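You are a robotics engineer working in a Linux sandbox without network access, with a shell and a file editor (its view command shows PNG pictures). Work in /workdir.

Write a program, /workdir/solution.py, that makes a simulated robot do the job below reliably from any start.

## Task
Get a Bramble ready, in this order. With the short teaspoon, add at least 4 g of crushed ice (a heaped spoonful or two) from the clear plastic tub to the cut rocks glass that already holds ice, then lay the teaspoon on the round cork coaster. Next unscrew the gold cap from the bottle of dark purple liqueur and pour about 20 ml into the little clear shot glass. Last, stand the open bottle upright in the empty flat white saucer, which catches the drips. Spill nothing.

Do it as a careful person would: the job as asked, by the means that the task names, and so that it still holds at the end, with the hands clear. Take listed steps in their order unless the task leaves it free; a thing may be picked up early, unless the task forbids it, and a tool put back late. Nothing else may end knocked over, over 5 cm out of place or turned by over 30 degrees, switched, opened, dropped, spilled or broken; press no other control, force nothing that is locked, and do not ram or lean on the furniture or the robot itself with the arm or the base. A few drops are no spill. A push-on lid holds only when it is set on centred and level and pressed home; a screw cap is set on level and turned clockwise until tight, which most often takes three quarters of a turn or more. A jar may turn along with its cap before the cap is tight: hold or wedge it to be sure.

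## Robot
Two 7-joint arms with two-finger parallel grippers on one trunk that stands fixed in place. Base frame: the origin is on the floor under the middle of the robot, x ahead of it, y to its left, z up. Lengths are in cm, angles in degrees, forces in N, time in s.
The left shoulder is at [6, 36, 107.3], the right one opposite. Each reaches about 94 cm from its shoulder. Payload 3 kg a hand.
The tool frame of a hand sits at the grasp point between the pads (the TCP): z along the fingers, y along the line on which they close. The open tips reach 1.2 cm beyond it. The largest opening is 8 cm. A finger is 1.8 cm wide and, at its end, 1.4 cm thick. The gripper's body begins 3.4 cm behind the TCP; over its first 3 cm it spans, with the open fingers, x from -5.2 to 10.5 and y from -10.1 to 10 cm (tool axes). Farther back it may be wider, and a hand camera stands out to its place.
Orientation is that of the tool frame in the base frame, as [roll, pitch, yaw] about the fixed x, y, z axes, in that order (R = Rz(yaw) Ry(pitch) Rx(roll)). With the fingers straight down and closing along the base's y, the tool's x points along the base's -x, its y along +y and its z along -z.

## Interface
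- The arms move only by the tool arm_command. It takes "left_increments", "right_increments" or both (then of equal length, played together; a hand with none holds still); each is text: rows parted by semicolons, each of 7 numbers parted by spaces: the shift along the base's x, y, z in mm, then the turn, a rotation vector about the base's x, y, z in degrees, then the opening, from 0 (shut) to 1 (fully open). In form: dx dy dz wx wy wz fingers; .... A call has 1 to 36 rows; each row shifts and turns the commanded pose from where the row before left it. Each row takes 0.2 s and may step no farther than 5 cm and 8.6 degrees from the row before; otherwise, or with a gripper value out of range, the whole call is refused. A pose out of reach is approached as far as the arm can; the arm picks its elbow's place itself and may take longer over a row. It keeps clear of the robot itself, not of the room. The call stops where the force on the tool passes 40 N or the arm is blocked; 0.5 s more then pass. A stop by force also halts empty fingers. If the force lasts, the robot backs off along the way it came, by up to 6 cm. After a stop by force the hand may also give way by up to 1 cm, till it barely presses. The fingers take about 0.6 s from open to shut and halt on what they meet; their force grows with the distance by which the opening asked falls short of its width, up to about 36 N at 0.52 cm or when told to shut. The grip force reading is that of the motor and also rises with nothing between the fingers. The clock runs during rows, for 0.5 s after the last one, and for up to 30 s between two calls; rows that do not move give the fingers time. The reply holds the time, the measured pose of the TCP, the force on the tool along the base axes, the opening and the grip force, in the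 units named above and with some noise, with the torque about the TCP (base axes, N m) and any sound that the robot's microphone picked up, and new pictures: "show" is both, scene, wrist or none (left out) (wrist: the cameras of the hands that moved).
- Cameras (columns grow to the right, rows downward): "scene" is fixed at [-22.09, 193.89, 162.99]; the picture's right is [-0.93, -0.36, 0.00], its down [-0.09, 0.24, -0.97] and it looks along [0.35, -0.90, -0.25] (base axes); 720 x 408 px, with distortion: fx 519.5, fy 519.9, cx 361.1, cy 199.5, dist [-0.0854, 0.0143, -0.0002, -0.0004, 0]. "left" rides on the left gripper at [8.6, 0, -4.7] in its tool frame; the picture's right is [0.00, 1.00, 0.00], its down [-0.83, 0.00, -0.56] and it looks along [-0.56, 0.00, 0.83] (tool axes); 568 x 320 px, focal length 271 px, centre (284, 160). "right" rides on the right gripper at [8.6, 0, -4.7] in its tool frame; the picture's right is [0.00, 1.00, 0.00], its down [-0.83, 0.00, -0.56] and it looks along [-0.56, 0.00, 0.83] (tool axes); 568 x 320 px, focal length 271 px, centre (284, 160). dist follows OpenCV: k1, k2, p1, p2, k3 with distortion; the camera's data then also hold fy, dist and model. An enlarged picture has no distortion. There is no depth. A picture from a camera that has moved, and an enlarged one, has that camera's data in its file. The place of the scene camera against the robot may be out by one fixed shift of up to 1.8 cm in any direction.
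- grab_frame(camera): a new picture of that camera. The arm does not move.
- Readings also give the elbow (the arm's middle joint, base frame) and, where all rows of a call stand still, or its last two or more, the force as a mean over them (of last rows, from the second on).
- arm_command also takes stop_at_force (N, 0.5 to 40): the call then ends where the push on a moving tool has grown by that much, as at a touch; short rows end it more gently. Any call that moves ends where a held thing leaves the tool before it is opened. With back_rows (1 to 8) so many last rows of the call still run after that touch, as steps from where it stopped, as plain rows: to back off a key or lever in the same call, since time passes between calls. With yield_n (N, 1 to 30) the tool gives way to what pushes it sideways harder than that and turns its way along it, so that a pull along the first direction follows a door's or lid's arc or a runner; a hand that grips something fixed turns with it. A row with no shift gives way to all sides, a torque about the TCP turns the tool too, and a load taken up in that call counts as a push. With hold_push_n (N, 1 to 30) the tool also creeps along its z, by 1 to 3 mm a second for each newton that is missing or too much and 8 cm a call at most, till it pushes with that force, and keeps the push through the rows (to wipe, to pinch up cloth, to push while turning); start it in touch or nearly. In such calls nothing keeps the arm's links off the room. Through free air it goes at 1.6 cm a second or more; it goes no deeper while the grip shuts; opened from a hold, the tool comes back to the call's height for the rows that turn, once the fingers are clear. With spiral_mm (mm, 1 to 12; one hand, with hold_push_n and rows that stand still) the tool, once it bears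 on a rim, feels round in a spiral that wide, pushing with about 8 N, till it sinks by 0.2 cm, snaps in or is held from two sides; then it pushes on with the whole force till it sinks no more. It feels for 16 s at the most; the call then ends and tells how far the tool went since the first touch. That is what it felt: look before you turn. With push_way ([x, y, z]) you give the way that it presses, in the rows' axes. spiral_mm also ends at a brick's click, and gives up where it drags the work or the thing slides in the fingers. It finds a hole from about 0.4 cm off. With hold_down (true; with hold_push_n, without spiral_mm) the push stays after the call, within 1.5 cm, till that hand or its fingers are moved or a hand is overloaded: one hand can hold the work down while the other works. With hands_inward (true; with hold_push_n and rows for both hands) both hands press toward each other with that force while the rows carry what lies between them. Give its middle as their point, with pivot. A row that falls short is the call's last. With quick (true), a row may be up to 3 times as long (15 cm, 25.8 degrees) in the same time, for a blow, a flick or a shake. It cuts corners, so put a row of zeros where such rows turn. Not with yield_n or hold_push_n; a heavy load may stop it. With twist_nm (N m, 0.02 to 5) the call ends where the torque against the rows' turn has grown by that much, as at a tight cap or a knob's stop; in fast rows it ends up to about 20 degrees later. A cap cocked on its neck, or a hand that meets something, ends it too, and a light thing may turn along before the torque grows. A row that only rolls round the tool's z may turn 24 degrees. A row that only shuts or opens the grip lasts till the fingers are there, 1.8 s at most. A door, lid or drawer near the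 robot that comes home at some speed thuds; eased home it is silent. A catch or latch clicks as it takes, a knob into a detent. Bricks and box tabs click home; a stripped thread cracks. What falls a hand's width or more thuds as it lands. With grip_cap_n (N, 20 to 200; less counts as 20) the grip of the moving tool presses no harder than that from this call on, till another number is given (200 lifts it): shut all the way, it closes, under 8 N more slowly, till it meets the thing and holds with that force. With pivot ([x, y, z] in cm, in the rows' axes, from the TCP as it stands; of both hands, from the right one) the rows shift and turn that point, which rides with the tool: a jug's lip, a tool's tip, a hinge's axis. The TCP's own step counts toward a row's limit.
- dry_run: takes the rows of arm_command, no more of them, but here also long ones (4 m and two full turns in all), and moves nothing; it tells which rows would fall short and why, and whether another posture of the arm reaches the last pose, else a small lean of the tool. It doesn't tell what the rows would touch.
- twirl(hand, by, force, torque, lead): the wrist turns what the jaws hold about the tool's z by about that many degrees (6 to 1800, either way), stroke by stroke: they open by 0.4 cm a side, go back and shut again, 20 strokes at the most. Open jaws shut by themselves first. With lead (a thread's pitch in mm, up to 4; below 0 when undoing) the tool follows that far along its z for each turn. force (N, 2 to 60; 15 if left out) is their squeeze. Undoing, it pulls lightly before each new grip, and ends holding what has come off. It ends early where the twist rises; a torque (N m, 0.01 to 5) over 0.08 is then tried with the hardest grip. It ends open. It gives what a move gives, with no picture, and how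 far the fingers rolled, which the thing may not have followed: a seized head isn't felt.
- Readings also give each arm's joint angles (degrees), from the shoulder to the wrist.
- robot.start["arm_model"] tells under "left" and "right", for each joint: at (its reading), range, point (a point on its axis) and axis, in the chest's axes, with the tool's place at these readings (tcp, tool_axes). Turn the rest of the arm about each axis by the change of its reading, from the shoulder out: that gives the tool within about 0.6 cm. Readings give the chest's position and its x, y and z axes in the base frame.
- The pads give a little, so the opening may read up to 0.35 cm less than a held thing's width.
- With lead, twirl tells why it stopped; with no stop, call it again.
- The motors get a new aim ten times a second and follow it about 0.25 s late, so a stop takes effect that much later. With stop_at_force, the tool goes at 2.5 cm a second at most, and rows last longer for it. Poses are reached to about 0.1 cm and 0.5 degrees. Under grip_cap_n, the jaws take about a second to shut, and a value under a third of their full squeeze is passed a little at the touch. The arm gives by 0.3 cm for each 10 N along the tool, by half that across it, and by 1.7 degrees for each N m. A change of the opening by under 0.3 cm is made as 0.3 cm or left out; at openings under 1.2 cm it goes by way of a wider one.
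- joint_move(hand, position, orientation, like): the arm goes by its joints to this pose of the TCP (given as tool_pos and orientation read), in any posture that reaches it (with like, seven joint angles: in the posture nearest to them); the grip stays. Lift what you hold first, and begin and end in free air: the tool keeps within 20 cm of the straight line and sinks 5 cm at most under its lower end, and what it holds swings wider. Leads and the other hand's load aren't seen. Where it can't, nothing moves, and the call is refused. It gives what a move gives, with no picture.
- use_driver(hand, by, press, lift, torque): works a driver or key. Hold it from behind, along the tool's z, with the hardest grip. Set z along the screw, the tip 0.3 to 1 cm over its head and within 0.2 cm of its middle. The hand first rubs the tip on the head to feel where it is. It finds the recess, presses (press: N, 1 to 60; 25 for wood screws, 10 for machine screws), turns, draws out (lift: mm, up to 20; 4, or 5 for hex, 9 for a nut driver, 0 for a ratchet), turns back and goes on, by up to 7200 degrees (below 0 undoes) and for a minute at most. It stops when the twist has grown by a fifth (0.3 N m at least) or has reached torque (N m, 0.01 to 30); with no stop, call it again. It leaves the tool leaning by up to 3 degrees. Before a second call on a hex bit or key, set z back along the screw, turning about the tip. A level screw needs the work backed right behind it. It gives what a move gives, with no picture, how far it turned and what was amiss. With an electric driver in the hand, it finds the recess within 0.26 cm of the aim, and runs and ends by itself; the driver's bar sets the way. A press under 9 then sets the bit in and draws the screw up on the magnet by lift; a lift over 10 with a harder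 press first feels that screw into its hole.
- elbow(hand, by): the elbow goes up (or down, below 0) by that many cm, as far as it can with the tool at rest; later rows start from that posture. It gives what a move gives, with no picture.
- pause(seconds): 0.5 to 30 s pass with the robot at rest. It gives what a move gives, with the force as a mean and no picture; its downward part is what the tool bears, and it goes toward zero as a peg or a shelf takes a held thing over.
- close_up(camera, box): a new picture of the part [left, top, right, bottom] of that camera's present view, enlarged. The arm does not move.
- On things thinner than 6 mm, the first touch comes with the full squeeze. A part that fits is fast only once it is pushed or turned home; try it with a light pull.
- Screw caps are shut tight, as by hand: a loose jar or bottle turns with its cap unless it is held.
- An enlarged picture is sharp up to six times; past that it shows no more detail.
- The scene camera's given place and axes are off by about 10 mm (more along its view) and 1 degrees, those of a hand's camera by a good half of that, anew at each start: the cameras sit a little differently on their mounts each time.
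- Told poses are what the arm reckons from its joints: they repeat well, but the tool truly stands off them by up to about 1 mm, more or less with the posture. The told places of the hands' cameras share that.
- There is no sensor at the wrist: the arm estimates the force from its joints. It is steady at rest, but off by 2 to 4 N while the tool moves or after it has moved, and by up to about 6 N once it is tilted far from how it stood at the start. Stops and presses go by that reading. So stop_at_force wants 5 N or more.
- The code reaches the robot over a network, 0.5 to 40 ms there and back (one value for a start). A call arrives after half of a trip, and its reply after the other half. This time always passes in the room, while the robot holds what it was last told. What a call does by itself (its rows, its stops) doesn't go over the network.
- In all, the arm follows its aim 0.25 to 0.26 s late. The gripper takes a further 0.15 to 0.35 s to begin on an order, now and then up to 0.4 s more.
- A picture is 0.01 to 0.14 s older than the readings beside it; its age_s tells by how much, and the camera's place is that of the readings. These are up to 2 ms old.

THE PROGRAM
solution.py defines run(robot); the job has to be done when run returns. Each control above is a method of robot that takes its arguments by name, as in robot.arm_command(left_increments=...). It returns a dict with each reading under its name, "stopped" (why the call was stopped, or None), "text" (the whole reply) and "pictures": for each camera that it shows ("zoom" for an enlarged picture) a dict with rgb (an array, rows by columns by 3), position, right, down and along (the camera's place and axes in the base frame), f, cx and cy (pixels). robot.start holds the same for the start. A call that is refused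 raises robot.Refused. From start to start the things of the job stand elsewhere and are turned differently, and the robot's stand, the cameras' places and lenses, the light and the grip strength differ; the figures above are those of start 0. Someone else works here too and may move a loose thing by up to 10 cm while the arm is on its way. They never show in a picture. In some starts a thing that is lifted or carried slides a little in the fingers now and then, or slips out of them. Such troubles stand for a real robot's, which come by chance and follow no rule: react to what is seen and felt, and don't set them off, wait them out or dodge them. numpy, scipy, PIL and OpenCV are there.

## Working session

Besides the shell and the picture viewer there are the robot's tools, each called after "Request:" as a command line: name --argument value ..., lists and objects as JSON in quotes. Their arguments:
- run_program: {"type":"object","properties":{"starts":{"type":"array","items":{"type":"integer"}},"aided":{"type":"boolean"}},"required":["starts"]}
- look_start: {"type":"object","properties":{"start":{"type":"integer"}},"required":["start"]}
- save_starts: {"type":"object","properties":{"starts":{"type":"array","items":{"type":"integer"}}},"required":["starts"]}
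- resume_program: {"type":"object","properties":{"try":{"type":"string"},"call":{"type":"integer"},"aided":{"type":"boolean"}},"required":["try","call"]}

Start 0 reads:
time: 0.0
left_tool_pos: [46.28, 14.57, 134.31]
left_orientation: [-180.0, 0.0, -180.0]
left_contact_force: [0.0, 0.0, 0.0]
left_ft_torque: [0.0, 0.0, 0.0]
left_width: 8.0
left_grip_force: 0.0
left_joint angles: [18.1, -13.9, 8.1, 93.3, 2.0, 100.4, 26.3]
left_elbow: [6.0, 34.8, 139.9]
right_tool_pos: [42.68, -23.04, 135.64]
right_orientation: [180.0, 0.0, -180.0]
right_contact_force: [0.0, 0.0, 0.0]
right_ft_torque: [0.0, 0.0, 0.0]
right_width: 8.0
right_grip_force: 0.0
right_joint angles: [7.1, -24.5, 8.5, 100.8, 3.6, 103.4, 15.6]
right_elbow: [0.2, -35.49, 139.4]
chest position: [-0.0, -0.01, 107.3]
chest axes: [[1.0, 0.0, 0.0], [0.0, 1.0, 0.0], [0.0, 0.0, 1.0]]
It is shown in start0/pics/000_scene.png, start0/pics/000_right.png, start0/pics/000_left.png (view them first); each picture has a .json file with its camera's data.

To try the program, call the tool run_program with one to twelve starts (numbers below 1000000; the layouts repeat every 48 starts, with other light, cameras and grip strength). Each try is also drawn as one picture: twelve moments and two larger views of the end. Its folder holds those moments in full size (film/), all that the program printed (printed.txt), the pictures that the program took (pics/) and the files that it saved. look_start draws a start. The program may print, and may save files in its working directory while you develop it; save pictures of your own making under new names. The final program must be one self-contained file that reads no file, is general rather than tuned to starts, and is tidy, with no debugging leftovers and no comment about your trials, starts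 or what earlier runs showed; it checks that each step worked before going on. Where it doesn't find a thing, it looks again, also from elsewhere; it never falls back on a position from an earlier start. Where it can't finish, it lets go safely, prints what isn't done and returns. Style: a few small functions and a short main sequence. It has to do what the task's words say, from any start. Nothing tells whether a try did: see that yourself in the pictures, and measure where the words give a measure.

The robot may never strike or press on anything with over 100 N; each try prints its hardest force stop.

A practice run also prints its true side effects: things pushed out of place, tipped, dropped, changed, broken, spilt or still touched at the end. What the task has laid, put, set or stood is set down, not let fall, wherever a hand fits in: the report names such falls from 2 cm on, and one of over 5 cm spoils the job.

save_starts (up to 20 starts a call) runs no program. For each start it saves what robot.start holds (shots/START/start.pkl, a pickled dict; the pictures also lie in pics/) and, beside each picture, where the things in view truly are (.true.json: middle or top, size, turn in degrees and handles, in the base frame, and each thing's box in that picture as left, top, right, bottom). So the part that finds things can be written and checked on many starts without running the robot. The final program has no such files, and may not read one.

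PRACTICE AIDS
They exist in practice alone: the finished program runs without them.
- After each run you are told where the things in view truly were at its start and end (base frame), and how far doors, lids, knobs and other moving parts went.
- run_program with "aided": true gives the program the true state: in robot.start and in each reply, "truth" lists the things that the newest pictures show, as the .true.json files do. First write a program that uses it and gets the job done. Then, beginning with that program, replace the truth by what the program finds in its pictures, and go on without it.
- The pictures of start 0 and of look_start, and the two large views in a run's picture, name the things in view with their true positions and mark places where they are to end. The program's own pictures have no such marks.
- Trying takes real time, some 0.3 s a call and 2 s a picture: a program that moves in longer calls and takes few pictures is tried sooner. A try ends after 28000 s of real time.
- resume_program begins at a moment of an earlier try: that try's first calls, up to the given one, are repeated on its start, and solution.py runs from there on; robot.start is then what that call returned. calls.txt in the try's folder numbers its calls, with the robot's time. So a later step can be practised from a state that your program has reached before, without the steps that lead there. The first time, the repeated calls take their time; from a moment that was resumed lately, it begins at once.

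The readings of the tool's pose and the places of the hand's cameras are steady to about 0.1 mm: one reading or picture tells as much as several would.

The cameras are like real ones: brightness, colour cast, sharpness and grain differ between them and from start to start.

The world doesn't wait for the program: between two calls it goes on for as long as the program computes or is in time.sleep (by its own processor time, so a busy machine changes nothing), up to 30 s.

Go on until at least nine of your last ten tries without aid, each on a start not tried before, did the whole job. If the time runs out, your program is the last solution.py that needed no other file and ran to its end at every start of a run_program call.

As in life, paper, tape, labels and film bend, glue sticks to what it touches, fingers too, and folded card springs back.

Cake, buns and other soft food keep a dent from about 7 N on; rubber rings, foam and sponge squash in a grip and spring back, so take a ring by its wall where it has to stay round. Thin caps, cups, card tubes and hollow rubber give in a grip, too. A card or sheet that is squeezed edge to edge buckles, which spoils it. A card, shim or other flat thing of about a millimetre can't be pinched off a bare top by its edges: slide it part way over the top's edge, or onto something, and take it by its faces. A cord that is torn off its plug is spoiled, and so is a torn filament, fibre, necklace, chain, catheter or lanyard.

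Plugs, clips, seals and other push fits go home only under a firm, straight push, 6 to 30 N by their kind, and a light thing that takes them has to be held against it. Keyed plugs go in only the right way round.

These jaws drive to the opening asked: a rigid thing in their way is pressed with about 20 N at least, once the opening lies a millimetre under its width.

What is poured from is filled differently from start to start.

```bash
cd /workdir; ls -laR . | head -50; cat start0/pics/*.json; nproc; free -g; python3 -c "import cv2, scipy, numpy; print(cv2.__version__, scipy.__version__, numpy.__version__)"; pip list 2>/dev/null
```

```text
.:
total 16
drwxr-xr-x  4 agent agent 4096 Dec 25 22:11 .
drwxr-xr-x 22 root  root  4096 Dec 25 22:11 ..
drwxr-xr-x  2 agent agent 4096 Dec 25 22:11 pics
drwxr-xr-x  3 agent agent 4096 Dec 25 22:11 start0

./pics:
total 8
drwxr-xr-x 2 agent agent 4096 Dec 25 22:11 .
drwxr-xr-x 4 agent agent 4096 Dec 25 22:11 ..

./start0:
total 12
drwxr-xr-x 3 agent agent 4096 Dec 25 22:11 .
drwxr-xr-x 4 agent agent 4096 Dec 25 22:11 ..
drwxr-xr-x 2 agent agent 4096 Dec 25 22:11 pics

./start0/pics:
total 1068
drwxr-xr-x 2 agent agent   4096 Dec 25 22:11 .
drwxr-xr-x 3 agent agent   4096 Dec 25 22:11 ..
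-rw-r--r-- 1 agent agent    191 Jan  1  1970 000_left.json
-rw-r--r-- 1 agent agent 295400 Jan  1  1970 000_left.png
-rw-r--r-- 1 agent agent    193 Jan  1  1970 000_right.json
-rw-r--r-- 1 agent agent 327203 Jan  1  1970 000_right.png
-rw-r--r-- 1 agent agent    277 Jan  1  1970 000_scene.json
-rw-r--r-- 1 agent agent 444213 Jan  1  1970 000_scene.png
{"position": [37.7, 14.59, 139.04], "right": [0.0016, 1.0, 0.0013], "down": [0.8266, -0.002, 0.5628], "along": [0.5628, 0.0002, -0.8266], "f": 271.2, "cx": 284.0, "cy": 160.0, "age_s": 0.046}{"position": [34.14, -23.0, 140.41], "right": [0.0005, 1.0, 0.0013], "down": [0.8269, -0.0012, 0.5624], "along": [0.5624, 0.0008, -0.8268], "f": 271.2, "cx": 284.0, "cy": 160.0, "age_s": 0.024}{"position": [-22.09, 193.89, 162.99], "right": [-0.9315, -0.3638, 0.0], "down": [-0.0927, 0.2373, -0.967], "along": [0.3518, -0.9007, -0.2547], "f": 519.5, "cx": 361.1, "cy": 199.5, "fy": 519.9, "dist": [-0.0854, 0.0143, -0.0002, -0.0004, 0], "model": "radial", "age_s": 0.09}2
               total        used        free      shared  buff/cache   available
Mem:               3           0           3           0           0           3
Swap:              0           0           0
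4.12.0 1.16.1 2.3.5
```

View /workdir/start0/pics/000_scene.png

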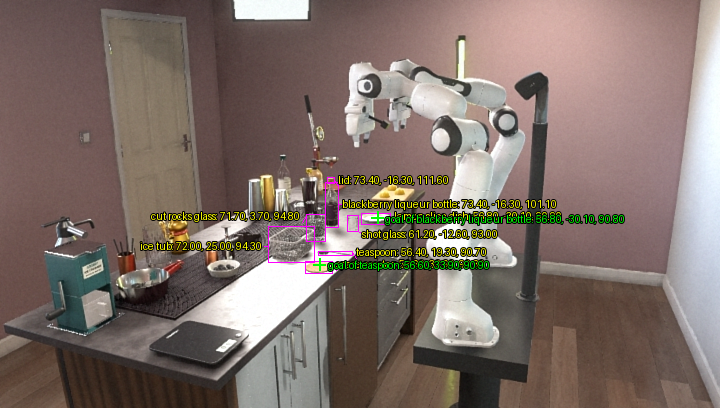

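View /workdir/start0/pics/000_right.png

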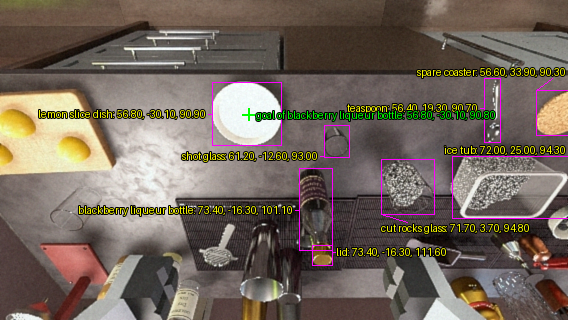

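View /workdir/start0/pics/000_left.png

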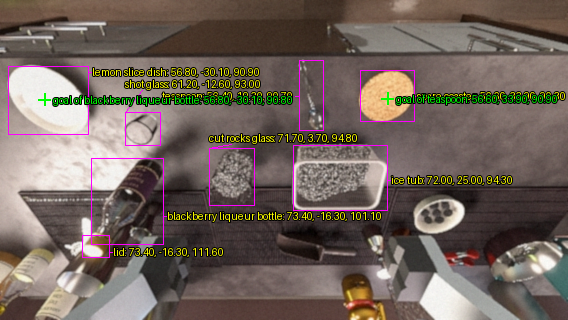

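Request:
save_starts --starts '[0,1,2,3,4,5,6,7,8,9,10,11,12,13,14,15,16,17,18,19]'

```text
shots/0: start.pkl, pics/000_scene.true.json, pics/000_right.true.json, pics/000_left.true.json
shots/1: start.pkl, pics/000_scene.true.json, pics/000_right.true.json, pics/000_left.true.json
shots/2: start.pkl, pics/000_scene.true.json, pics/000_right.true.json, pics/000_left.true.json
shots/3: start.pkl, pics/000_scene.true.json, pics/000_right.true.json, pics/000_left.true.json
shots/4: start.pkl, pics/000_scene.true.json, pics/000_right.true.json, pics/000_left.true.json
shots/5: start.pkl, pics/000_scene.true.json, pics/000_right.true.json, pics/000_left.true.json
shots/6: start.pkl, pics/000_scene.true.json, pics/000_right.true.json, pics/000_left.true.json
shots/7: start.pkl, pics/000_scene.true.json, pics/000_right.true.json, pics/000_left.true.json
shots/8: start.pkl, pics/000_scene.true.json, pics/000_right.true.json, pics/000_left.true.json
shots/9: start.pkl, pics/000_scene.true.json, pics/000_right.true.json, pics/000_left.true.json
shots/10: start.pkl, pics/000_scene.true.json, pics/000_right.true.json, pics/000_left.true.json
shots/11: start.pkl, pics/000_scene.true.json, pics/000_right.true.json, pics/000_left.true.json
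shots/12: start.pkl, pics/000_scene.true.json, pics/000_right.true.json, pics/000_left.true.json
shots/13: start.pkl, pics/000_scene.true.json, pics/000_right.true.json, pics/000_left.true.json
shots/14: start.pkl, pics/000_scene.true.json, pics/000_right.true.json, pics/000_left.true.json
shots/15: start.pkl, pics/000_scene.true.json, pics/000_right.true.json, pics/000_left.true.json
shots/16: start.pkl, pics/000_scene.true.json, pics/000_right.true.json, pics/000_left.true.json
shots/17: start.pkl, pics/000_scene.true.json, pics/000_right.true.json, pics/000_left.true.json
shots/18: start.pkl, pics/000_scene.true.json, pics/000_right.true.json, pics/000_left.true.json
shots/19: start.pkl, pics/000_scene.true.json, pics/000_right.true.json, pics/000_left.true.json
```

```bash
cd /workdir; ls shots/0 shots/0/pics; cat shots/0/pics/000_scene.true.json; echo; cat shots/0/pics/000_left.true.json; python3 -c "
import pickle
s=pickle.load(open('shots/0/start.pkl','rb'))
for k,v in s.items():
    if k=='pictures':
        for c,p in v.items(): print(c,{a:(b.shape if a=='rgb' else b) for a,b in p.items()})
    else: print(k,repr(v))
"
```

```text
shots/0:
pics
start.pkl

shots/0/pics:
000_left.json
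000_left.png
000_left.true.json
000_right.json
000_right.png
000_right.true.json
000_scene.json
000_scene.png
000_scene.true.json
{"time_s": 0.0, "things": [{"name": "teaspoon", "centre": [56.4, 19.3, 90.7], "size": [14.0, 2.9, 1.4], "yaw": 16.0, "tilt": 0, "foot_top_z": [90.0, 91.4], "handles": [[54.5, 18.8, 90.7]], "box": [318, 251, 352, 255]}, {"name": "ice tub", "centre": [72.0, 25.0, 94.3], "size": [17.8, 12.6, 8.6], "yaw": 90.0, "tilt": 0, "foot_top_z": [90.0, 98.6], "box": [268, 226, 314, 262]}, {"name": "cut rocks glass", "centre": [71.7, 3.7, 94.8], "size": [8.2, 8.2, 9.6], "yaw": -85.0, "tilt": 0, "foot_top_z": [90.0, 99.6], "box": [306, 214, 325, 241]}, {"name": "spare coaster", "centre": [56.6, 33.9, 90.3], "size": [10.0, 10.0, 0.6], "yaw": 150.0, "tilt": 0, "foot_top_z": [90.0, 90.6], "box": [305, 261, 332, 273]}, {"name": "blackberry liqueur bottle", "centre": [73.4, -16.3, 101.1], "size": [6.0, 6.0, 22.3], "yaw": -77.0, "tilt": 0, "foot_top_z": [90.0, 112.3], "box": [325, 182, 338, 227]}, {"name": "shot glass", "centre": [61.2, -12.6, 93.0], "size": [5.0, 4.9, 6.0], "yaw": 30.0, "tilt": 0, "foot_top_z": [90.0, 96.0], "box": [347, 215, 358, 231]}, {"name": "lemon slice dish", "centre": [56.8, -30.1, 90.9], "size": [13.6, 13.3, 1.8], "yaw": -125.0, "tilt": 0, "foot_top_z": [90.0, 91.8], "box": [361, 213, 390, 224]}, {"name": "lid", "centre": [73.4, -16.3, 111.6], "size": [3.1, 3.1, 2.0], "yaw": -77.0, "tilt": 0, "foot_top_z": [110.6, 112.6], "box": [327, 177, 334, 183]}]}
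{"time_s": 0.0, "things": [{"name": "teaspoon", "centre": [56.4, 19.3, 90.7], "size": [14.0, 2.9, 1.4], "yaw": 16.0, "tilt": 0, "foot_top_z": [90.0, 91.4], "handles": [[54.5, 18.8, 90.7]], "box": [299, 60, 323, 130]}, {"name": "ice tub", "centre": [72.0, 25.0, 94.3], "size": [17.8, 12.6, 8.6], "yaw": 90.0, "tilt": 0, "foot_top_z": [90.0, 98.6], "box": [293, 145, 387, 210]}, {"name": "cut rocks glass", "centre": [71.7, 3.7, 94.8], "size": [8.2, 8.2, 9.6], "yaw": -85.0, "tilt": 0, "foot_top_z": [90.0, 99.6], "box": [209, 148, 254, 205]}, {"name": "spare coaster", "centre": [56.6, 33.9, 90.3], "size": [10.0, 10.0, 0.6], "yaw": 150.0, "tilt": 0, "foot_top_z": [90.0, 90.6], "box": [360, 70, 414, 121]}, {"name": "blackberry liqueur bottle", "centre": [73.4, -16.3, 101.1], "size": [6.0, 6.0, 22.3], "yaw": -77.0, "tilt": 0, "foot_top_z": [90.0, 112.3], "box": [91, 158, 163, 244]}, {"name": "shot glass", "centre": [61.2, -12.6, 93.0], "size": [5.0, 4.9, 6.0], "yaw": 30.0, "tilt": 0, "foot_top_z": [90.0, 96.0], "box": [125, 112, 160, 145]}, {"name": "lemon slice dish", "centre": [56.8, -30.1, 90.9], "size": [13.6, 13.3, 1.8], "yaw": -125.0, "tilt": 0, "foot_top_z": [90.0, 91.8], "box": [8, 66, 88, 134]}, {"name": "lid", "centre": [73.4, -16.3, 111.6], "size": [3.1, 3.1, 2.0], "yaw": -77.0, "tilt": 0, "foot_top_z": [110.6, 112.6], "box": [82, 235, 109, 257]}]}stopped None
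text 'time: 0.0\nleft_tool_pos: [46.28, 14.57, 134.31]\nleft_orientation: [-180.0, 0.0, -180.0]\nleft_contact_force: [0.0, 0.0, 0.0]\nleft_ft_torque: [0.0, 0.0, 0.0]\nleft_width: 8.0\nleft_grip_force: 0.0\nleft_joint angles: [18.1, -13.9, 8.1, 93.3, 2.0, 100.4, 26.3]\nleft_elbow: [6.0, 34.8, 139.9]\nright_tool_pos: [42.68, -23.04, 135.64]\nright_orientation: [180.0, 0.0, -180.0]\nright_contact_force: [0.0, 0.0, 0.0]\nright_ft_torque: [0.0, 0.0, 0.0]\nright_width: 8.0\nright_grip_force: 0.0\nright_joint angles: [7.1, -24.5, 8.5, 100.8, 3.6, 103.4, 15.6]\nright_elbow: [0.2, -35.49, 139.4]\nchest position: [-0.0, -0.01, 107.3]\nchest axes: [[1.0, 0.0, 0.0], [0.0, 1.0, 0.0], [0.0, 0.0, 1.0]]'
time 0.0
left_tool_pos [46.28, 14.57, 134.31]
left_orientation [-180.0, 0.0, -180.0]
left_contact_force [0.0, 0.0, 0.0]
left_ft_torque [0.0, 0.0, 0.0]
left_width 8.0
left_grip_force 0.0
left_joint angles [18.1, -13.9, 8.1, 93.3, 2.0, 100.4, 26.3]
left_elbow [6.0, 34.8, 139.9]
right_tool_pos [42.68, -23.04, 135.64]
right_orientation [180.0, 0.0, -180.0]
right_contact_force [0.0, 0.0, 0.0]
right_ft_torque [0.0, 0.0, 0.0]
right_width 8.0
right_grip_force 0.0
right_joint angles [7.1, -24.5, 8.5, 100.8, 3.6, 103.4, 15.6]
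right_elbow [0.2, -35.49, 139.4]
chest position [-0.0, -0.01, 107.3]
chest axes [[1.0, 0.0, 0.0], [0.0, 1.0, 0.0], [0.0, 0.0, 1.0]]
scene {'position': array([-22.09, 193.89, 162.99]), 'right': array([-0.9315, -0.3638,  0.    ]), 'down': array([-0.0927,  0.2373, -0.967 ]), 'along': array([ 0.3518, -0.9007, -0.2547]), 'f': 519.5, 'cx': 361.1, 'cy': 199.5, 'fy': 519.9, 'dist': array([-0.0854,  0.0143, -0.0002, -0.0004,  0.    ]), 'model': 'radial', 'age_s': 0.09, 'rgb': (408, 720, 3)}
right {'position': array([ 34.14, -23.  , 140.41]), 'right': array([5.0e-04, 1.0e+00, 1.3e-03]), 'down': array([ 0.8269, -0.0012,  0.5624]), 'along': array([ 5.624e-01,  8.000e-04, -8.268e-01]), 'f': 271.2, 'cx': 284.0, 'cy': 160.0, 'age_s': 0.024, 'rgb': (320, 568, 3)}
left {'position': array([ 37.7 ,  14.59, 139.04]), 'right': array([0.0016, 1.    , 0.0013]), 'down': array([ 0.8266, -0.002 ,  0.5628]), 'along': array([ 5.628e-01,  2.000e-04, -8.266e-01]), 'f': 271.2, 'cx': 284.0, 'cy': 160.0, 'age_s': 0.046, 'rgb': (320, 568, 3)}
arm_model {'left': {'at': [18.07, -13.87, 8.07, 93.27, 1.96, 100.45, 26.26], 'range': [[-164.0, 164.0], [-99.0, 99.0], [-164.0, 164.0], [6.0, 174.0], [-164.0, 164.0], [-33.0, 179.0], [-209.0, 119.0]], 'point': [[6.0, 36.0, 0.0], [6.0, 36.0, 0.0], [-1.2, 38.35, 30.68], [5.98, 34.79, 32.64], [38.37, 18.48, 47.71], [38.37, 18.48, 47.71], [46.27, 14.59, 37.02]], 'axis': [[0.0, 0.0, -1.0], [0.3102, 0.9507, 0.0], [0.2279, -0.0744, -0.9708], [0.4368, 0.8989, 0.0337], [-0.8818, 0.4353, -0.1815], [0.4426, 0.8967, 0.0], [-0.0002, 0.0001, 1.0]], 'slides': [False, False, False, False, False, False, False], 'tcp': [46.27, 14.58, 27.02], 'tool_axes': [[-1.0, 0.0002, -0.0002], [0.0002, 1.0, -0.0001], [0.0002, -0.0001, -1.0]]}, 'right': {'at': [7.14, -24.5, 8.46, 100.85, 3.6, 103.41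, 15.64], 'range': [[-164.0, 164.0], [-99.0, 99.0], [-164.0, 164.0], [6.0, 174.0], [-164.0, 164.0], [-33.0, 179.0], [-209.0, 119.0]], 'point': [[6.0, -36.0, 0.0], [6.0, -36.0, 0.0], [-7.0, -37.63, 28.76], [0.22, -35.5, 32.14], [34.21, -25.42, 49.04], [34.21, -25.42, 49.04], [42.67, -23.04, 38.34]], 'axis': [[0.0, 0.0, 1.0], [-0.1243, 0.9922, 0.0], [-0.4114, -0.0516, 0.91], [-0.2558, 0.9648, -0.061], [0.9366, 0.263, 0.2316], [-0.2703, 0.9628, 0.0], [-0.0004, -0.0001, -1.0]], 'slides': [False, False, False, False, False, False, False], 'tcp': [42.67, -23.04, 28.34], 'tool_axes': [[-1.0, -0.0009, 0.0004], [-0.0009, 1.0, -0.0001], [-0.0004, -0.0001, -1.0]]}}
```

Request:
save_starts --starts '[20,21,22,23,24,25,26,27,28,29,30,31]'

```text
shots/20: start.pkl, pics/000_scene.true.json, pics/000_right.true.json, pics/000_left.true.json
shots/21: start.pkl, pics/000_scene.true.json, pics/000_right.true.json, pics/000_left.true.json
shots/22: start.pkl, pics/000_scene.true.json, pics/000_right.true.json, pics/000_left.true.json
shots/23: start.pkl, pics/000_scene.true.json, pics/000_right.true.json, pics/000_left.true.json
shots/24: start.pkl, pics/000_scene.true.json, pics/000_right.true.json, pics/000_left.true.json
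shots/25: start.pkl, pics/000_scene.true.json, pics/000_right.true.json, pics/000_left.true.json
shots/26: start.pkl, pics/000_scene.true.json, pics/000_right.true.json, pics/000_left.true.json
shots/27: start.pkl, pics/000_scene.true.json, pics/000_right.true.json, pics/000_left.true.json
shots/28: start.pkl, pics/000_scene.true.json, pics/000_right.true.json, pics/000_left.true.json
shots/29: start.pkl, pics/000_scene.true.json, pics/000_right.true.json, pics/000_left.true.json
shots/30: start.pkl, pics/000_scene.true.json, pics/000_right.true.json, pics/000_left.true.json
shots/31: start.pkl, pics/000_scene.true.json, pics/000_right.true.json, pics/000_left.true.json
```

```bash
cd /workdir; cat > lay.py <<'E'
import json,pickle,glob,sys
for s in range(32):
    th={}
    for c in ['scene','left','right']:
        for t in json.load(open(f'shots/{s}/pics/000_{c}.true.json'))['things']: th[t['name']]=t
    st=pickle.load(open(f'shots/{s}/start.pkl','rb'))
    print(s,'L',st['left_tool_pos'],'R',st['right_tool_pos'],st['chest position'],st['pictures']['scene']['position'])
    for n,t in th.items(): print('    ',n[:12].ljust(12),t['centre'],t['size'],t['yaw'],t['foot_top_z'],t.get('handles',''))
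E
python3 lay.py | head -150
```

```text
0 L [46.28, 14.57, 134.31] R [42.68, -23.04, 135.64] [-0.0, -0.01, 107.3] [-22.09 193.89 162.99]
     teaspoon     [56.4, 19.3, 90.7] [14.0, 2.9, 1.4] 16.0 [90.0, 91.4] [[54.5, 18.8, 90.7]]
     ice tub      [72.0, 25.0, 94.3] [17.8, 12.6, 8.6] 90.0 [90.0, 98.6] 
     cut rocks gl [71.7, 3.7, 94.8] [8.2, 8.2, 9.6] -85.0 [90.0, 99.6] 
     spare coaste [56.6, 33.9, 90.3] [10.0, 10.0, 0.6] 150.0 [90.0, 90.6] 
     blackberry l [73.4, -16.3, 101.1] [6.0, 6.0, 22.3] -77.0 [90.0, 112.3] 
     shot glass   [61.2, -12.6, 93.0] [5.0, 4.9, 6.0] 30.0 [90.0, 96.0] 
     lemon slice  [56.8, -30.1, 90.9] [13.6, 13.3, 1.8] -125.0 [90.0, 91.8] 
     lid          [73.4, -16.3, 111.6] [3.1, 3.1, 2.0] -77.0 [110.6, 112.6] 
1 L [53.83, 23.72, 135.32] R [47.46, -9.96, 135.15] [0.01, 0.01, 107.3] [-22.83 160.73 146.87]
     teaspoon     [50.2, 23.5, 90.7] [14.0, 2.9, 1.4] 144.0 [90.0, 91.4] [[51.8, 22.4, 90.7]]
     ice tub      [67.0, 30.0, 94.3] [17.8, 12.6, 8.6] 90.0 [90.0, 98.6] 
     cut rocks gl [61.1, 10.9, 94.8] [8.2, 8.2, 9.6] 101.0 [90.0, 99.6] 
     spare coaste [57.8, 48.7, 90.3] [10.0, 10.0, 0.6] 105.0 [90.0, 90.6] 
     blackberry l [47.0, -4.4, 101.1] [6.0, 6.0, 22.3] -173.0 [90.0, 112.3] 
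     shot glass   [56.1, -4.7, 93.0] [5.0, 4.9, 6.0] 146.0 [90.0, 96.0] 
     lemon slice  [57.3, -41.1, 90.9] [13.6, 13.3, 1.8] -113.0 [90.0, 91.8] 
     lid          [47.0, -4.4, 111.6] [3.1, 3.1, 2.0] -173.0 [110.6, 112.6] 
2 L [58.9, 31.9, 127.09] R [51.33, -14.96, 133.42] [0.01, -0.0, 107.29] [ 97.98 -67.65 141.92]
     teaspoon     [59.9, 22.0, 90.7] [14.0, 2.9, 1.4] -90.0 [90.0, 91.4] [[59.9, 24.0, 90.7]]
     ice tub      [77.0, 30.0, 94.3] [17.8, 12.6, 8.6] 90.0 [90.0, 98.6] 
     cut rocks gl [71.2, 9.9, 94.8] [8.2, 8.2, 9.6] 172.0 [90.0, 99.6] 
     spare coaste [58.8, 42.8, 90.3] [10.0, 10.0, 0.6] 101.0 [90.0, 90.6] 
     blackberry l [57.2, -6.3, 101.1] [6.0, 6.0, 22.3] -95.0 [90.0, 112.3] 
     shot glass   [69.1, -0.4, 93.0] [5.0, 4.9, 6.0] 55.0 [90.0, 96.0] 
     lemon slice  [68.3, -23.8, 90.9] [13.6, 13.3, 1.8] 7.0 [90.0, 91.8] 
     lid          [57.2, -6.3, 111.6] [3.1, 3.1, 2.0] -95.0 [110.6, 112.6] 
3 L [51.96, 23.9, 131.57] R [59.45, -26.77, 129.33] [-0.01, 0.01, 107.29] [ -0.81  81.17 132.47]
     teaspoon     [51.8, 19.4, 90.7] [14.0, 2.9, 1.4] -89.0 [90.0, 91.4] [[51.8, 21.3, 90.7]]
     ice tub      [67.0, 25.0, 94.3] [17.8, 12.6, 8.6] 90.0 [90.0, 98.6] 
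     cut rocks gl [67.2, 8.2, 94.8] [8.2, 8.2, 9.6] -180.0 [90.0, 99.6] 
     spare coaste [56.3, 42.8, 90.3] [10.0, 10.0, 0.6] -62.0 [90.0, 90.6] 
     blackberry l [62.0, -19.7, 101.1] [6.0, 6.0, 22.3] 141.0 [90.0, 112.3] 
     shot glass   [53.7, 3.1, 93.0] [5.0, 4.9, 6.0] 38.0 [90.0, 96.0] 
     lemon slice  [56.5, -41.6, 90.9] [13.6, 13.3, 1.8] 2.0 [90.0, 91.8] 
     lid          [62.0, -19.7, 111.6] [3.1, 3.1, 2.0] 141.0 [110.6, 112.6] 
     steel shaker [84.5, -27.5, 99.8] [9.2, 9.2, 17.6] 90.0 [91.0, 108.6] 
     spirit measu [79.5, -17.5, 95.4] [4.4, 4.2, 8.8] 90.0 [91.0, 99.8] 
     bar spoon    [76.6, -34.5, 91.4] [29.0, 2.4, 0.7] 91.0 [91.0, 91.7] [[76.7, -38.8, 91.3]]
4 L [51.65, 18.23, 129.76] R [62.29, -31.76, 126.01] [0.01, 0.01, 107.28] [ 55.21 166.54 137.31]
     teaspoon     [58.5, 17.9, 90.7] [14.0, 2.9, 1.4] -95.0 [90.0, 91.4] [[58.7, 19.8, 90.7]]
     ice tub      [72.0, 25.0, 94.3] [17.8, 12.6, 8.6] 90.0 [90.0, 98.6] 
     cut rocks gl [67.4, 2.0, 94.8] [8.2, 8.2, 9.6] 37.0 [90.0, 99.6] 
     spare coaste [57.5, 39.7, 90.3] [10.0, 10.0, 0.6] 163.0 [90.0, 90.6] 
     blackberry l [73.2, -19.6, 101.1] [6.0, 6.0, 22.3] 167.0 [90.0, 112.3] 
     shot glass   [60.5, -12.5, 93.0] [5.0, 4.9, 6.0] -45.0 [90.0, 96.0] 
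     lemon slice  [54.4, -40.3, 90.9] [13.6, 13.3, 1.8] 92.0 [90.0, 91.8] 
     lid          [73.2, -19.6, 111.6] [3.1, 3.1, 2.0] 167.0 [110.6, 112.6] 
     steel shaker [89.5, -27.5, 99.8] [9.2, 9.2, 17.6] 90.0 [91.0, 108.6] 
     bar spoon    [81.6, -34.5, 91.4] [29.0, 2.4, 0.7] 91.0 [91.0, 91.7] [[81.7, -38.8, 91.3]]
     spirit measu [84.5, -17.5, 95.4] [4.4, 4.2, 8.8] 90.0 [91.0, 99.8] 
5 L [53.02, 16.05, 134.68] R [51.59, -21.34, 131.85] [-0.01, 0.0, 107.29] [ 72.37 -93.09 143.48]
     teaspoon     [48.9, 21.9, 90.7] [14.0, 2.9, 1.4] 149.0 [90.0, 91.4] [[50.6, 20.9, 90.7]]
     ice tub      [67.0, 20.0, 94.3] [17.8, 12.6, 8.6] 90.0 [90.0, 98.6] 
     cut rocks gl [64.4, 2.1, 94.8] [8.2, 8.2, 9.6] 146.0 [90.0, 99.6] 
     spare coaste [58.6, 36.8, 90.3] [10.0, 10.0, 0.6] -115.0 [90.0, 90.6] 
     blackberry l [50.0, -17.7, 101.1] [6.0, 6.0, 22.3] -164.0 [90.0, 112.3] 
     shot glass   [56.5, -7.9, 93.0] [5.0, 4.9, 6.0] -162.0 [90.0, 96.0] 
     lemon slice  [54.8, -42.8, 90.9] [13.6, 13.3, 1.8] -60.0 [90.0, 91.8] 
     lid          [50.0, -17.7, 111.6] [3.1, 3.1, 2.0] -164.0 [110.6, 112.6] 
6 L [59.79, 31.44, 125.85] R [53.84, -16.57, 128.83] [0.01, -0.01, 107.3] [ 27.47  98.04 138.5 ]
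     teaspoon     [49.7, 23.7, 90.7] [14.0, 2.9, 1.4] 117.0 [90.0, 91.4] [[50.6, 22.0, 90.7]]
     ice tub      [67.0, 30.0, 94.3] [17.8, 12.6, 8.6] 90.0 [90.0, 98.6] 
     cut rocks gl [65.2, 7.8, 94.8] [8.2, 8.2, 9.6] -54.0 [90.0, 99.6] 
     spare coaste [58.7, 49.2, 90.3] [10.0, 10.0, 0.6] -10.0 [90.0, 90.6] 
     blackberry l [69.4, -28.1, 101.1] [6.0, 6.0, 22.3] 163.0 [90.0, 112.3] 
     shot glass   [54.0, 4.5, 93.0] [5.0, 4.9, 6.0] 100.0 [90.0, 96.0] 
     lemon slice  [59.3, -10.2, 90.9] [13.6, 13.3, 1.8] 106.0 [90.0, 91.8] 
     lid          [69.4, -28.1, 111.6] [3.1, 3.1, 2.0] 163.0 [110.6, 112.6] 
     stemmed bell [88.5, 42.3, 97.3] [5.2, 5.2, 12.5] 90.0 [91.0, 103.5] 
     steel shaker [84.5, -22.5, 99.8] [9.2, 9.2, 17.6] 90.0 [91.0, 108.6] 
     spirit measu [79.5, -12.5, 95.4] [4.4, 4.2, 8.8] 90.0 [91.0, 99.8] 
     blackberry   [78.1, 55.1, 92.4] [2.3, 1.9, 1.8] -72.0 [91.5, 93.3] 
     bar spoon    [76.6, -29.5, 91.4] [29.0, 2.4, 0.7] 91.0 [91.0, 91.7] [[76.7, -33.8, 91.3]]
7 L [57.51, 16.08, 130.18] R [50.75, -26.23, 129.87] [0.0, -0.01, 107.29] [ 70.65  86.56 128.77]
     teaspoon     [55.2, 21.4, 90.7] [14.0, 2.9, 1.4] -140.0 [90.0, 91.4] [[56.7, 22.7, 90.7]]
     ice tub      [72.0, 30.0, 94.3] [17.8, 12.6, 8.6] 90.0 [90.0, 98.6] 
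     cut rocks gl [71.4, 4.9, 94.8] [8.2, 8.2, 9.6] -22.0 [90.0, 99.6] 
     spare coaste [56.9, 36.1, 90.3] [10.0, 10.0, 0.6] 85.0 [90.0, 90.6] 
     blackberry l [65.0, -34.9, 101.1] [6.0, 6.0, 22.3] 64.0 [90.0, 112.3] 
     shot glass   [57.4, -1.2, 93.0] [5.0, 4.9, 6.0] 88.0 [90.0, 96.0] 
     lemon slice  [63.5, -18.7, 90.9] [13.6, 13.3, 1.8] 123.0 [90.0, 91.8] 
     lid          [65.0, -34.9, 111.6] [3.1, 3.1, 2.0] 64.0 [110.6, 112.6] 
8 L [47.91, -7.27, 127.72] R [36.33, -50.94, 126.22] [-0.01, 0.0, 107.31] [140.8   31.56 134.8 ]
     teaspoon     [46.9, -29.2, 90.7] [14.0, 2.9, 1.4] -168.0 [90.0, 91.4] [[48.8, -28.8, 90.7]]
     ice tub      [65.0, -36.8, 94.3] [17.8, 12.6, 8.6] 45.0 [90.0, 98.6] 
     cut rocks gl [47.7, -46.3, 94.8] [8.2, 8.2, 9.6] 54.0 [90.0, 99.6] 
     spare coaste [63.1, -14.2, 90.3] [10.0, 10.0, 0.6] -33.0 [90.0, 90.6] 
     blackberry l [25.2, -52.3, 101.1] [6.0, 6.0, 22.3] -161.0 [90.0, 112.3] 
     shot glass   [37.2, -44.1, 93.0] [5.0, 4.9, 6.0] -124.0 [90.0, 96.0] 
     lemon slice  [9.0, -83.3, 90.9] [13.6, 13.3, 1.8] -159.0 [90.0, 91.8] 
     lid          [25.2, -52.3, 111.6] [3.1, 3.1, 2.0] -161.0 [110.6, 112.6] 
     spirit measu [43.8, -75.7, 95.4] [4.4, 4.2, 8.8] 45.0 [91.0, 99.8] 
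     steel shaker [40.3, -86.3, 99.8] [9.2, 9.2, 17.6] 45.0 [91.0, 108.6] 
9 L [56.09, 28.48, 125.83] R [58.89, -20.07, 126.24] [-0.0, -0.01, 107.3] [ 12.52  80.96 141.4 ]
     teaspoon     [61.6, 29.8, 90.7] [14.0, 2.9, 1.4] 148.0 [90.0, 91.4] [[63.2, 28.8, 90.7]]
     ice tub      [77.0, 25.0, 94.3] [17.8, 12.6, 8.6] 90.0 [90.0, 98.6] 
     cut rocks gl [72.2, 3.7, 94.8] [8.2, 8.2, 9.6] 178.0 [90.0, 99.6] 
     spare coaste [69.5, 43.7, 90.3] [10.0, 10.0, 0.6] -93.0 [90.0, 90.6] 
     blackberry l [58.2, -16.5, 101.1] [6.0, 6.0, 22.3] -162.0 [90.0, 112.3] 
     shot glass   [69.8, -6.3, 93.0] [5.0, 4.9, 6.0] -101.0 [90.0, 96.0] 
     lemon slice  [61.2, -46.2, 90.9] [13.6, 13.3, 1.8] 59.0 [90.0, 91.8] 
     lid          [58.2, -16.5, 111.6] [3.1, 3.1, 2.0] -162.0 [110.6, 112.6] 
     spirit measu [89.5, -17.5, 95.4] [4.4, 4.2, 8.8] 90.0 [91.0, 99.8] 
     steel shaker [94.5, -27.5, 99.8] [9.2, 9.2, 17.6] 90.0 [91.0, 108.6] 
10 L [51.08, 15.1, 127.19] R [59.76, -30.58, 131.91] [-0.0, -0.0, 107.31] [ 17.03  82.04 134.92]
     teaspoon     [59.3, 21.4, 90.7] [14.0, 2.9, 1.4] -121.0 [90.0, 91.4] [[60.3, 23.1, 90.7]]
     ice tub      [77.0, 25.0, 94.3] [17.8, 12.6, 8.6] 90.0 [90.0, 98.6] 
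     cut rocks gl [75.9, 6.5, 94.8] [8.2, 8.2, 9.6] -127.0 [90.0, 99.6] 
     spare coaste [61.7, 39.7, 90.3] [10.0, 10.0, 0.6] -66.0 [90.0, 90.6] 
     blackberry l [78.9, -35.7, 101.1] [6.0, 6.0, 22.3] -19.0 [90.0, 112.3] 
     shot glass   [70.3, -11.4, 93.0] [5.0, 4.9, 6.0] -82.0 [90.0, 96.0] 
     lemon slice  [60.3, -46.3, 90.9] [13.6, 13.3, 1.8] 109.0 [90.0, 91.8] 
     lid          [78.9, -35.7, 111.6] [3.1, 3.1, 2.0] -19.0 [110.6, 112.6] 
11 L [50.14, 16.9, 133.19] R [50.38, -22.31, 126.29] [-0.0, -0.01, 107.32] [ 78.42  83.7  145.27]
     teaspoon     [53.0, 10.8, 90.7] [14.0, 2.9, 1.4] 109.0 [90.0, 91.4] [[53.6, 9.0, 90.7]]
     ice tub      [72.0, 20.0, 94.3] [17.8, 12.6, 8.6] 90.0 [90.0, 98.6] 
     cut rocks gl [68.2, -4.4, 94.8] [8.2, 8.2, 9.6] 164.0 [90.0, 99.6] 
     spare coaste [59.9, 36.7, 90.3] [10.0, 10.0, 0.6] 90.0 [90.0, 90.6] 
     blackberry l [70.3, -19.1, 101.1] [6.0, 6.0, 22.3] 57.0 [90.0, 112.3] 
     shot glass   [57.6, -12.5, 93.0] [5.0, 4.9, 6.0] 145.0 [90.0, 96.0] 
     lemon slice  [64.1, -35.6, 90.9] [13.6, 13.3, 1.8] -118.0 [90.0, 91.8] 
     lid          [70.3, -19.1, 111.6] [3.1, 3.1, 2.0] 57.0 [110.6, 112.6] 
12 L [59.32, 36.51, 132.0] R [62.81, -20.17, 125.72] [0.0, 0.01, 107.29] [110.18  86.01 138.17]
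     teaspoon     [59.4, 31.9, 90.7] [14.0, 2.9, 1.4] 123.0 [90.0, 91.4] [[60.5, 30.3, 90.7]]
     ice tub      [75.0, 29.9, 94.3] [17.8, 12.6, 8.6] -91.0 [90.0, 98.6] 
     cut rocks gl [73.6, 12.6, 94.8] [8.2, 8.2, 9.6] 88.0 [90.0, 99.6] 
     spare coaste [63.3, 49.9, 90.3] [10.0, 10.0, 0.6] -19.0 [90.0, 90.6] 
     blackberry l [79.4, -18.3, 101.1] [6.0, 6.0, 22.3] 15.0 [90.0, 112.3] 
     shot glass   [64.4, 2.5, 93.0] [5.0, 4.9, 6.0] 134.0 [90.0, 96.0] 
     lemon slice  [65.2, -40.6, 90.9] [13.6, 13.3, 1.8] -1.0 [90.0, 91.8] 
     lid          [79.4, -18.3, 111.6] [3.1, 3.1, 2.0] 15.0 [110.6, 112.6] 
     steel shaker [94.5, -22.5, 99.8] [9.2, 9.2, 17.6] 90.0 [91.0, 108.6] 
     spirit measu [89.5, -12.5, 95.4] [4.4, 4.2, 8.8] 90.0 [91.0, 99.8] 
     bar spoon    [86.6, -29.5, 91.4] [29.0, 2.4, 0.7] 91.0 [91.0, 91.7] [[86.7, -33.8, 91.3]]
13 L [47.61, 26.97, 130.1] R [46.84, -12.54, 132.79] [-0.01, 0.01, 107.32] [-22.66 101.21 139.63]
     teaspoon     [51.3, 24.0, 90.7] [14.0, 2.9, 1.4] -86.0 [90.0, 91.4] [[51.2, 25.9, 90.7]]
     ice tub      [72.0, 30.0, 94.3] [17.8, 12.6, 8.6] 90.0 [90.0, 98.6] 
     cut rocks gl [66.0, 14.2, 94.8] [8.2, 8.2, 9.6] -177.0 [90.0, 99.6] 
     spare coaste [54.2, 38.7, 90.3] [10.0, 10.0, 0.6] -164.0 [90.0, 90.6] 
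     blackberry l [68.0, -10.6, 101.1] [6.0, 6.0, 22.3] 23.0 [90.0, 112.3] 
     shot glass   [56.3, 7.8, 93.0] [5.0, 4.9, 6.0] 65.0 [90.0, 96.0] 
     lemon slice  [58.6, -38.8, 90.9] [13.6, 13.3, 1.8] 173.0 [90.0, 91.8] 
     lid          [68.0, -10.6, 111.6] [3.1, 3.1, 2.0] 23.0 [110.6, 112.6] 
14 L [55.75, 38.58, 126.55] R [62.58, -23.28, 128.22] [-0.01, 0.0, 107.3] [ 67.02 -83.09 136.38]
     teaspoon     [54.2, 17.9, 90.7] [14.0, 2.9, 1.4] -149.0 [90.0, 91.4] [[55.9, 18.9, 90.7]]
     ice tub      [72.0, 30.0, 94.3] [17.8, 12.6, 8.6] 90.0 [90.0, 98.6] 
     cut rocks gl [70.3, 12.7, 94.8] [8.2, 8.2, 9.6] 104.0 [90.0, 99.6] 
     spare coaste [55.9, 33.9, 90.3] [10.0, 10.0, 0.6] -44.0 [90.0, 90.6] 
     blackberry l [67.8, -3.3, 101.1] [6.0, 6.0, 22.3] -110.0 [90.0, 112.3] Traceback (most recent call last):
  File "/workdir/lay.py", line 8, in <module>
    for n,t in th.items(): print('    ',n[:12].ljust(12),t['centre'],t['size'],t['yaw'],t['foot_top_z'],t.get('handles',''))
                           ~~~~~^^^^^^^^^^^^^^^^^^^^^^^^^^^^^^^^^^^^^^^^^^^^^^^^^^^^^^^^^^^^^^^^^^^^^^^^^^^^^^^^^^^^^^^^^^^^
BrokenPipeError: [Errno 32] Broken pipe
```

```bash
cd /workdir; mkdir -p v; cat > mont.py <<'E'
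import cv2,numpy as np,sys
def mont(files,cols,out,scale=1):
    ims=[cv2.imread(f) if isinstance(f,str) else f for f in files]
    h=max(i.shape[0] for i in ims);w=max(i.shape[1] for i in ims)
    rows=(len(ims)+cols-1)//cols
    M=np.zeros((rows*h,cols*w,3),np.uint8)
    for k,i in enumerate(ims):
        M[k//cols*h:k//cols*h+i.shape[0],k%cols*w:k%cols*w+i.shape[1]]=i
    if scale!=1: M=cv2.resize(M,None,fx=scale,fy=scale,interpolation=cv2.INTER_AREA if scale<1 else cv2.INTER_CUBIC)
    cv2.imwrite(out,M)
if __name__=='__main__':
    mont(sys.argv[4:],int(sys.argv[2]),sys.argv[1],float(sys.argv[3]))
E
python3 mont.py v/m1.png 3 1 $(for s in 1 2 3 4; do echo shots/$s/pics/000_right.png shots/$s/pics/000_left.png shots/$s/pics/000_scene.png; done)
```

```text
(no output)
```

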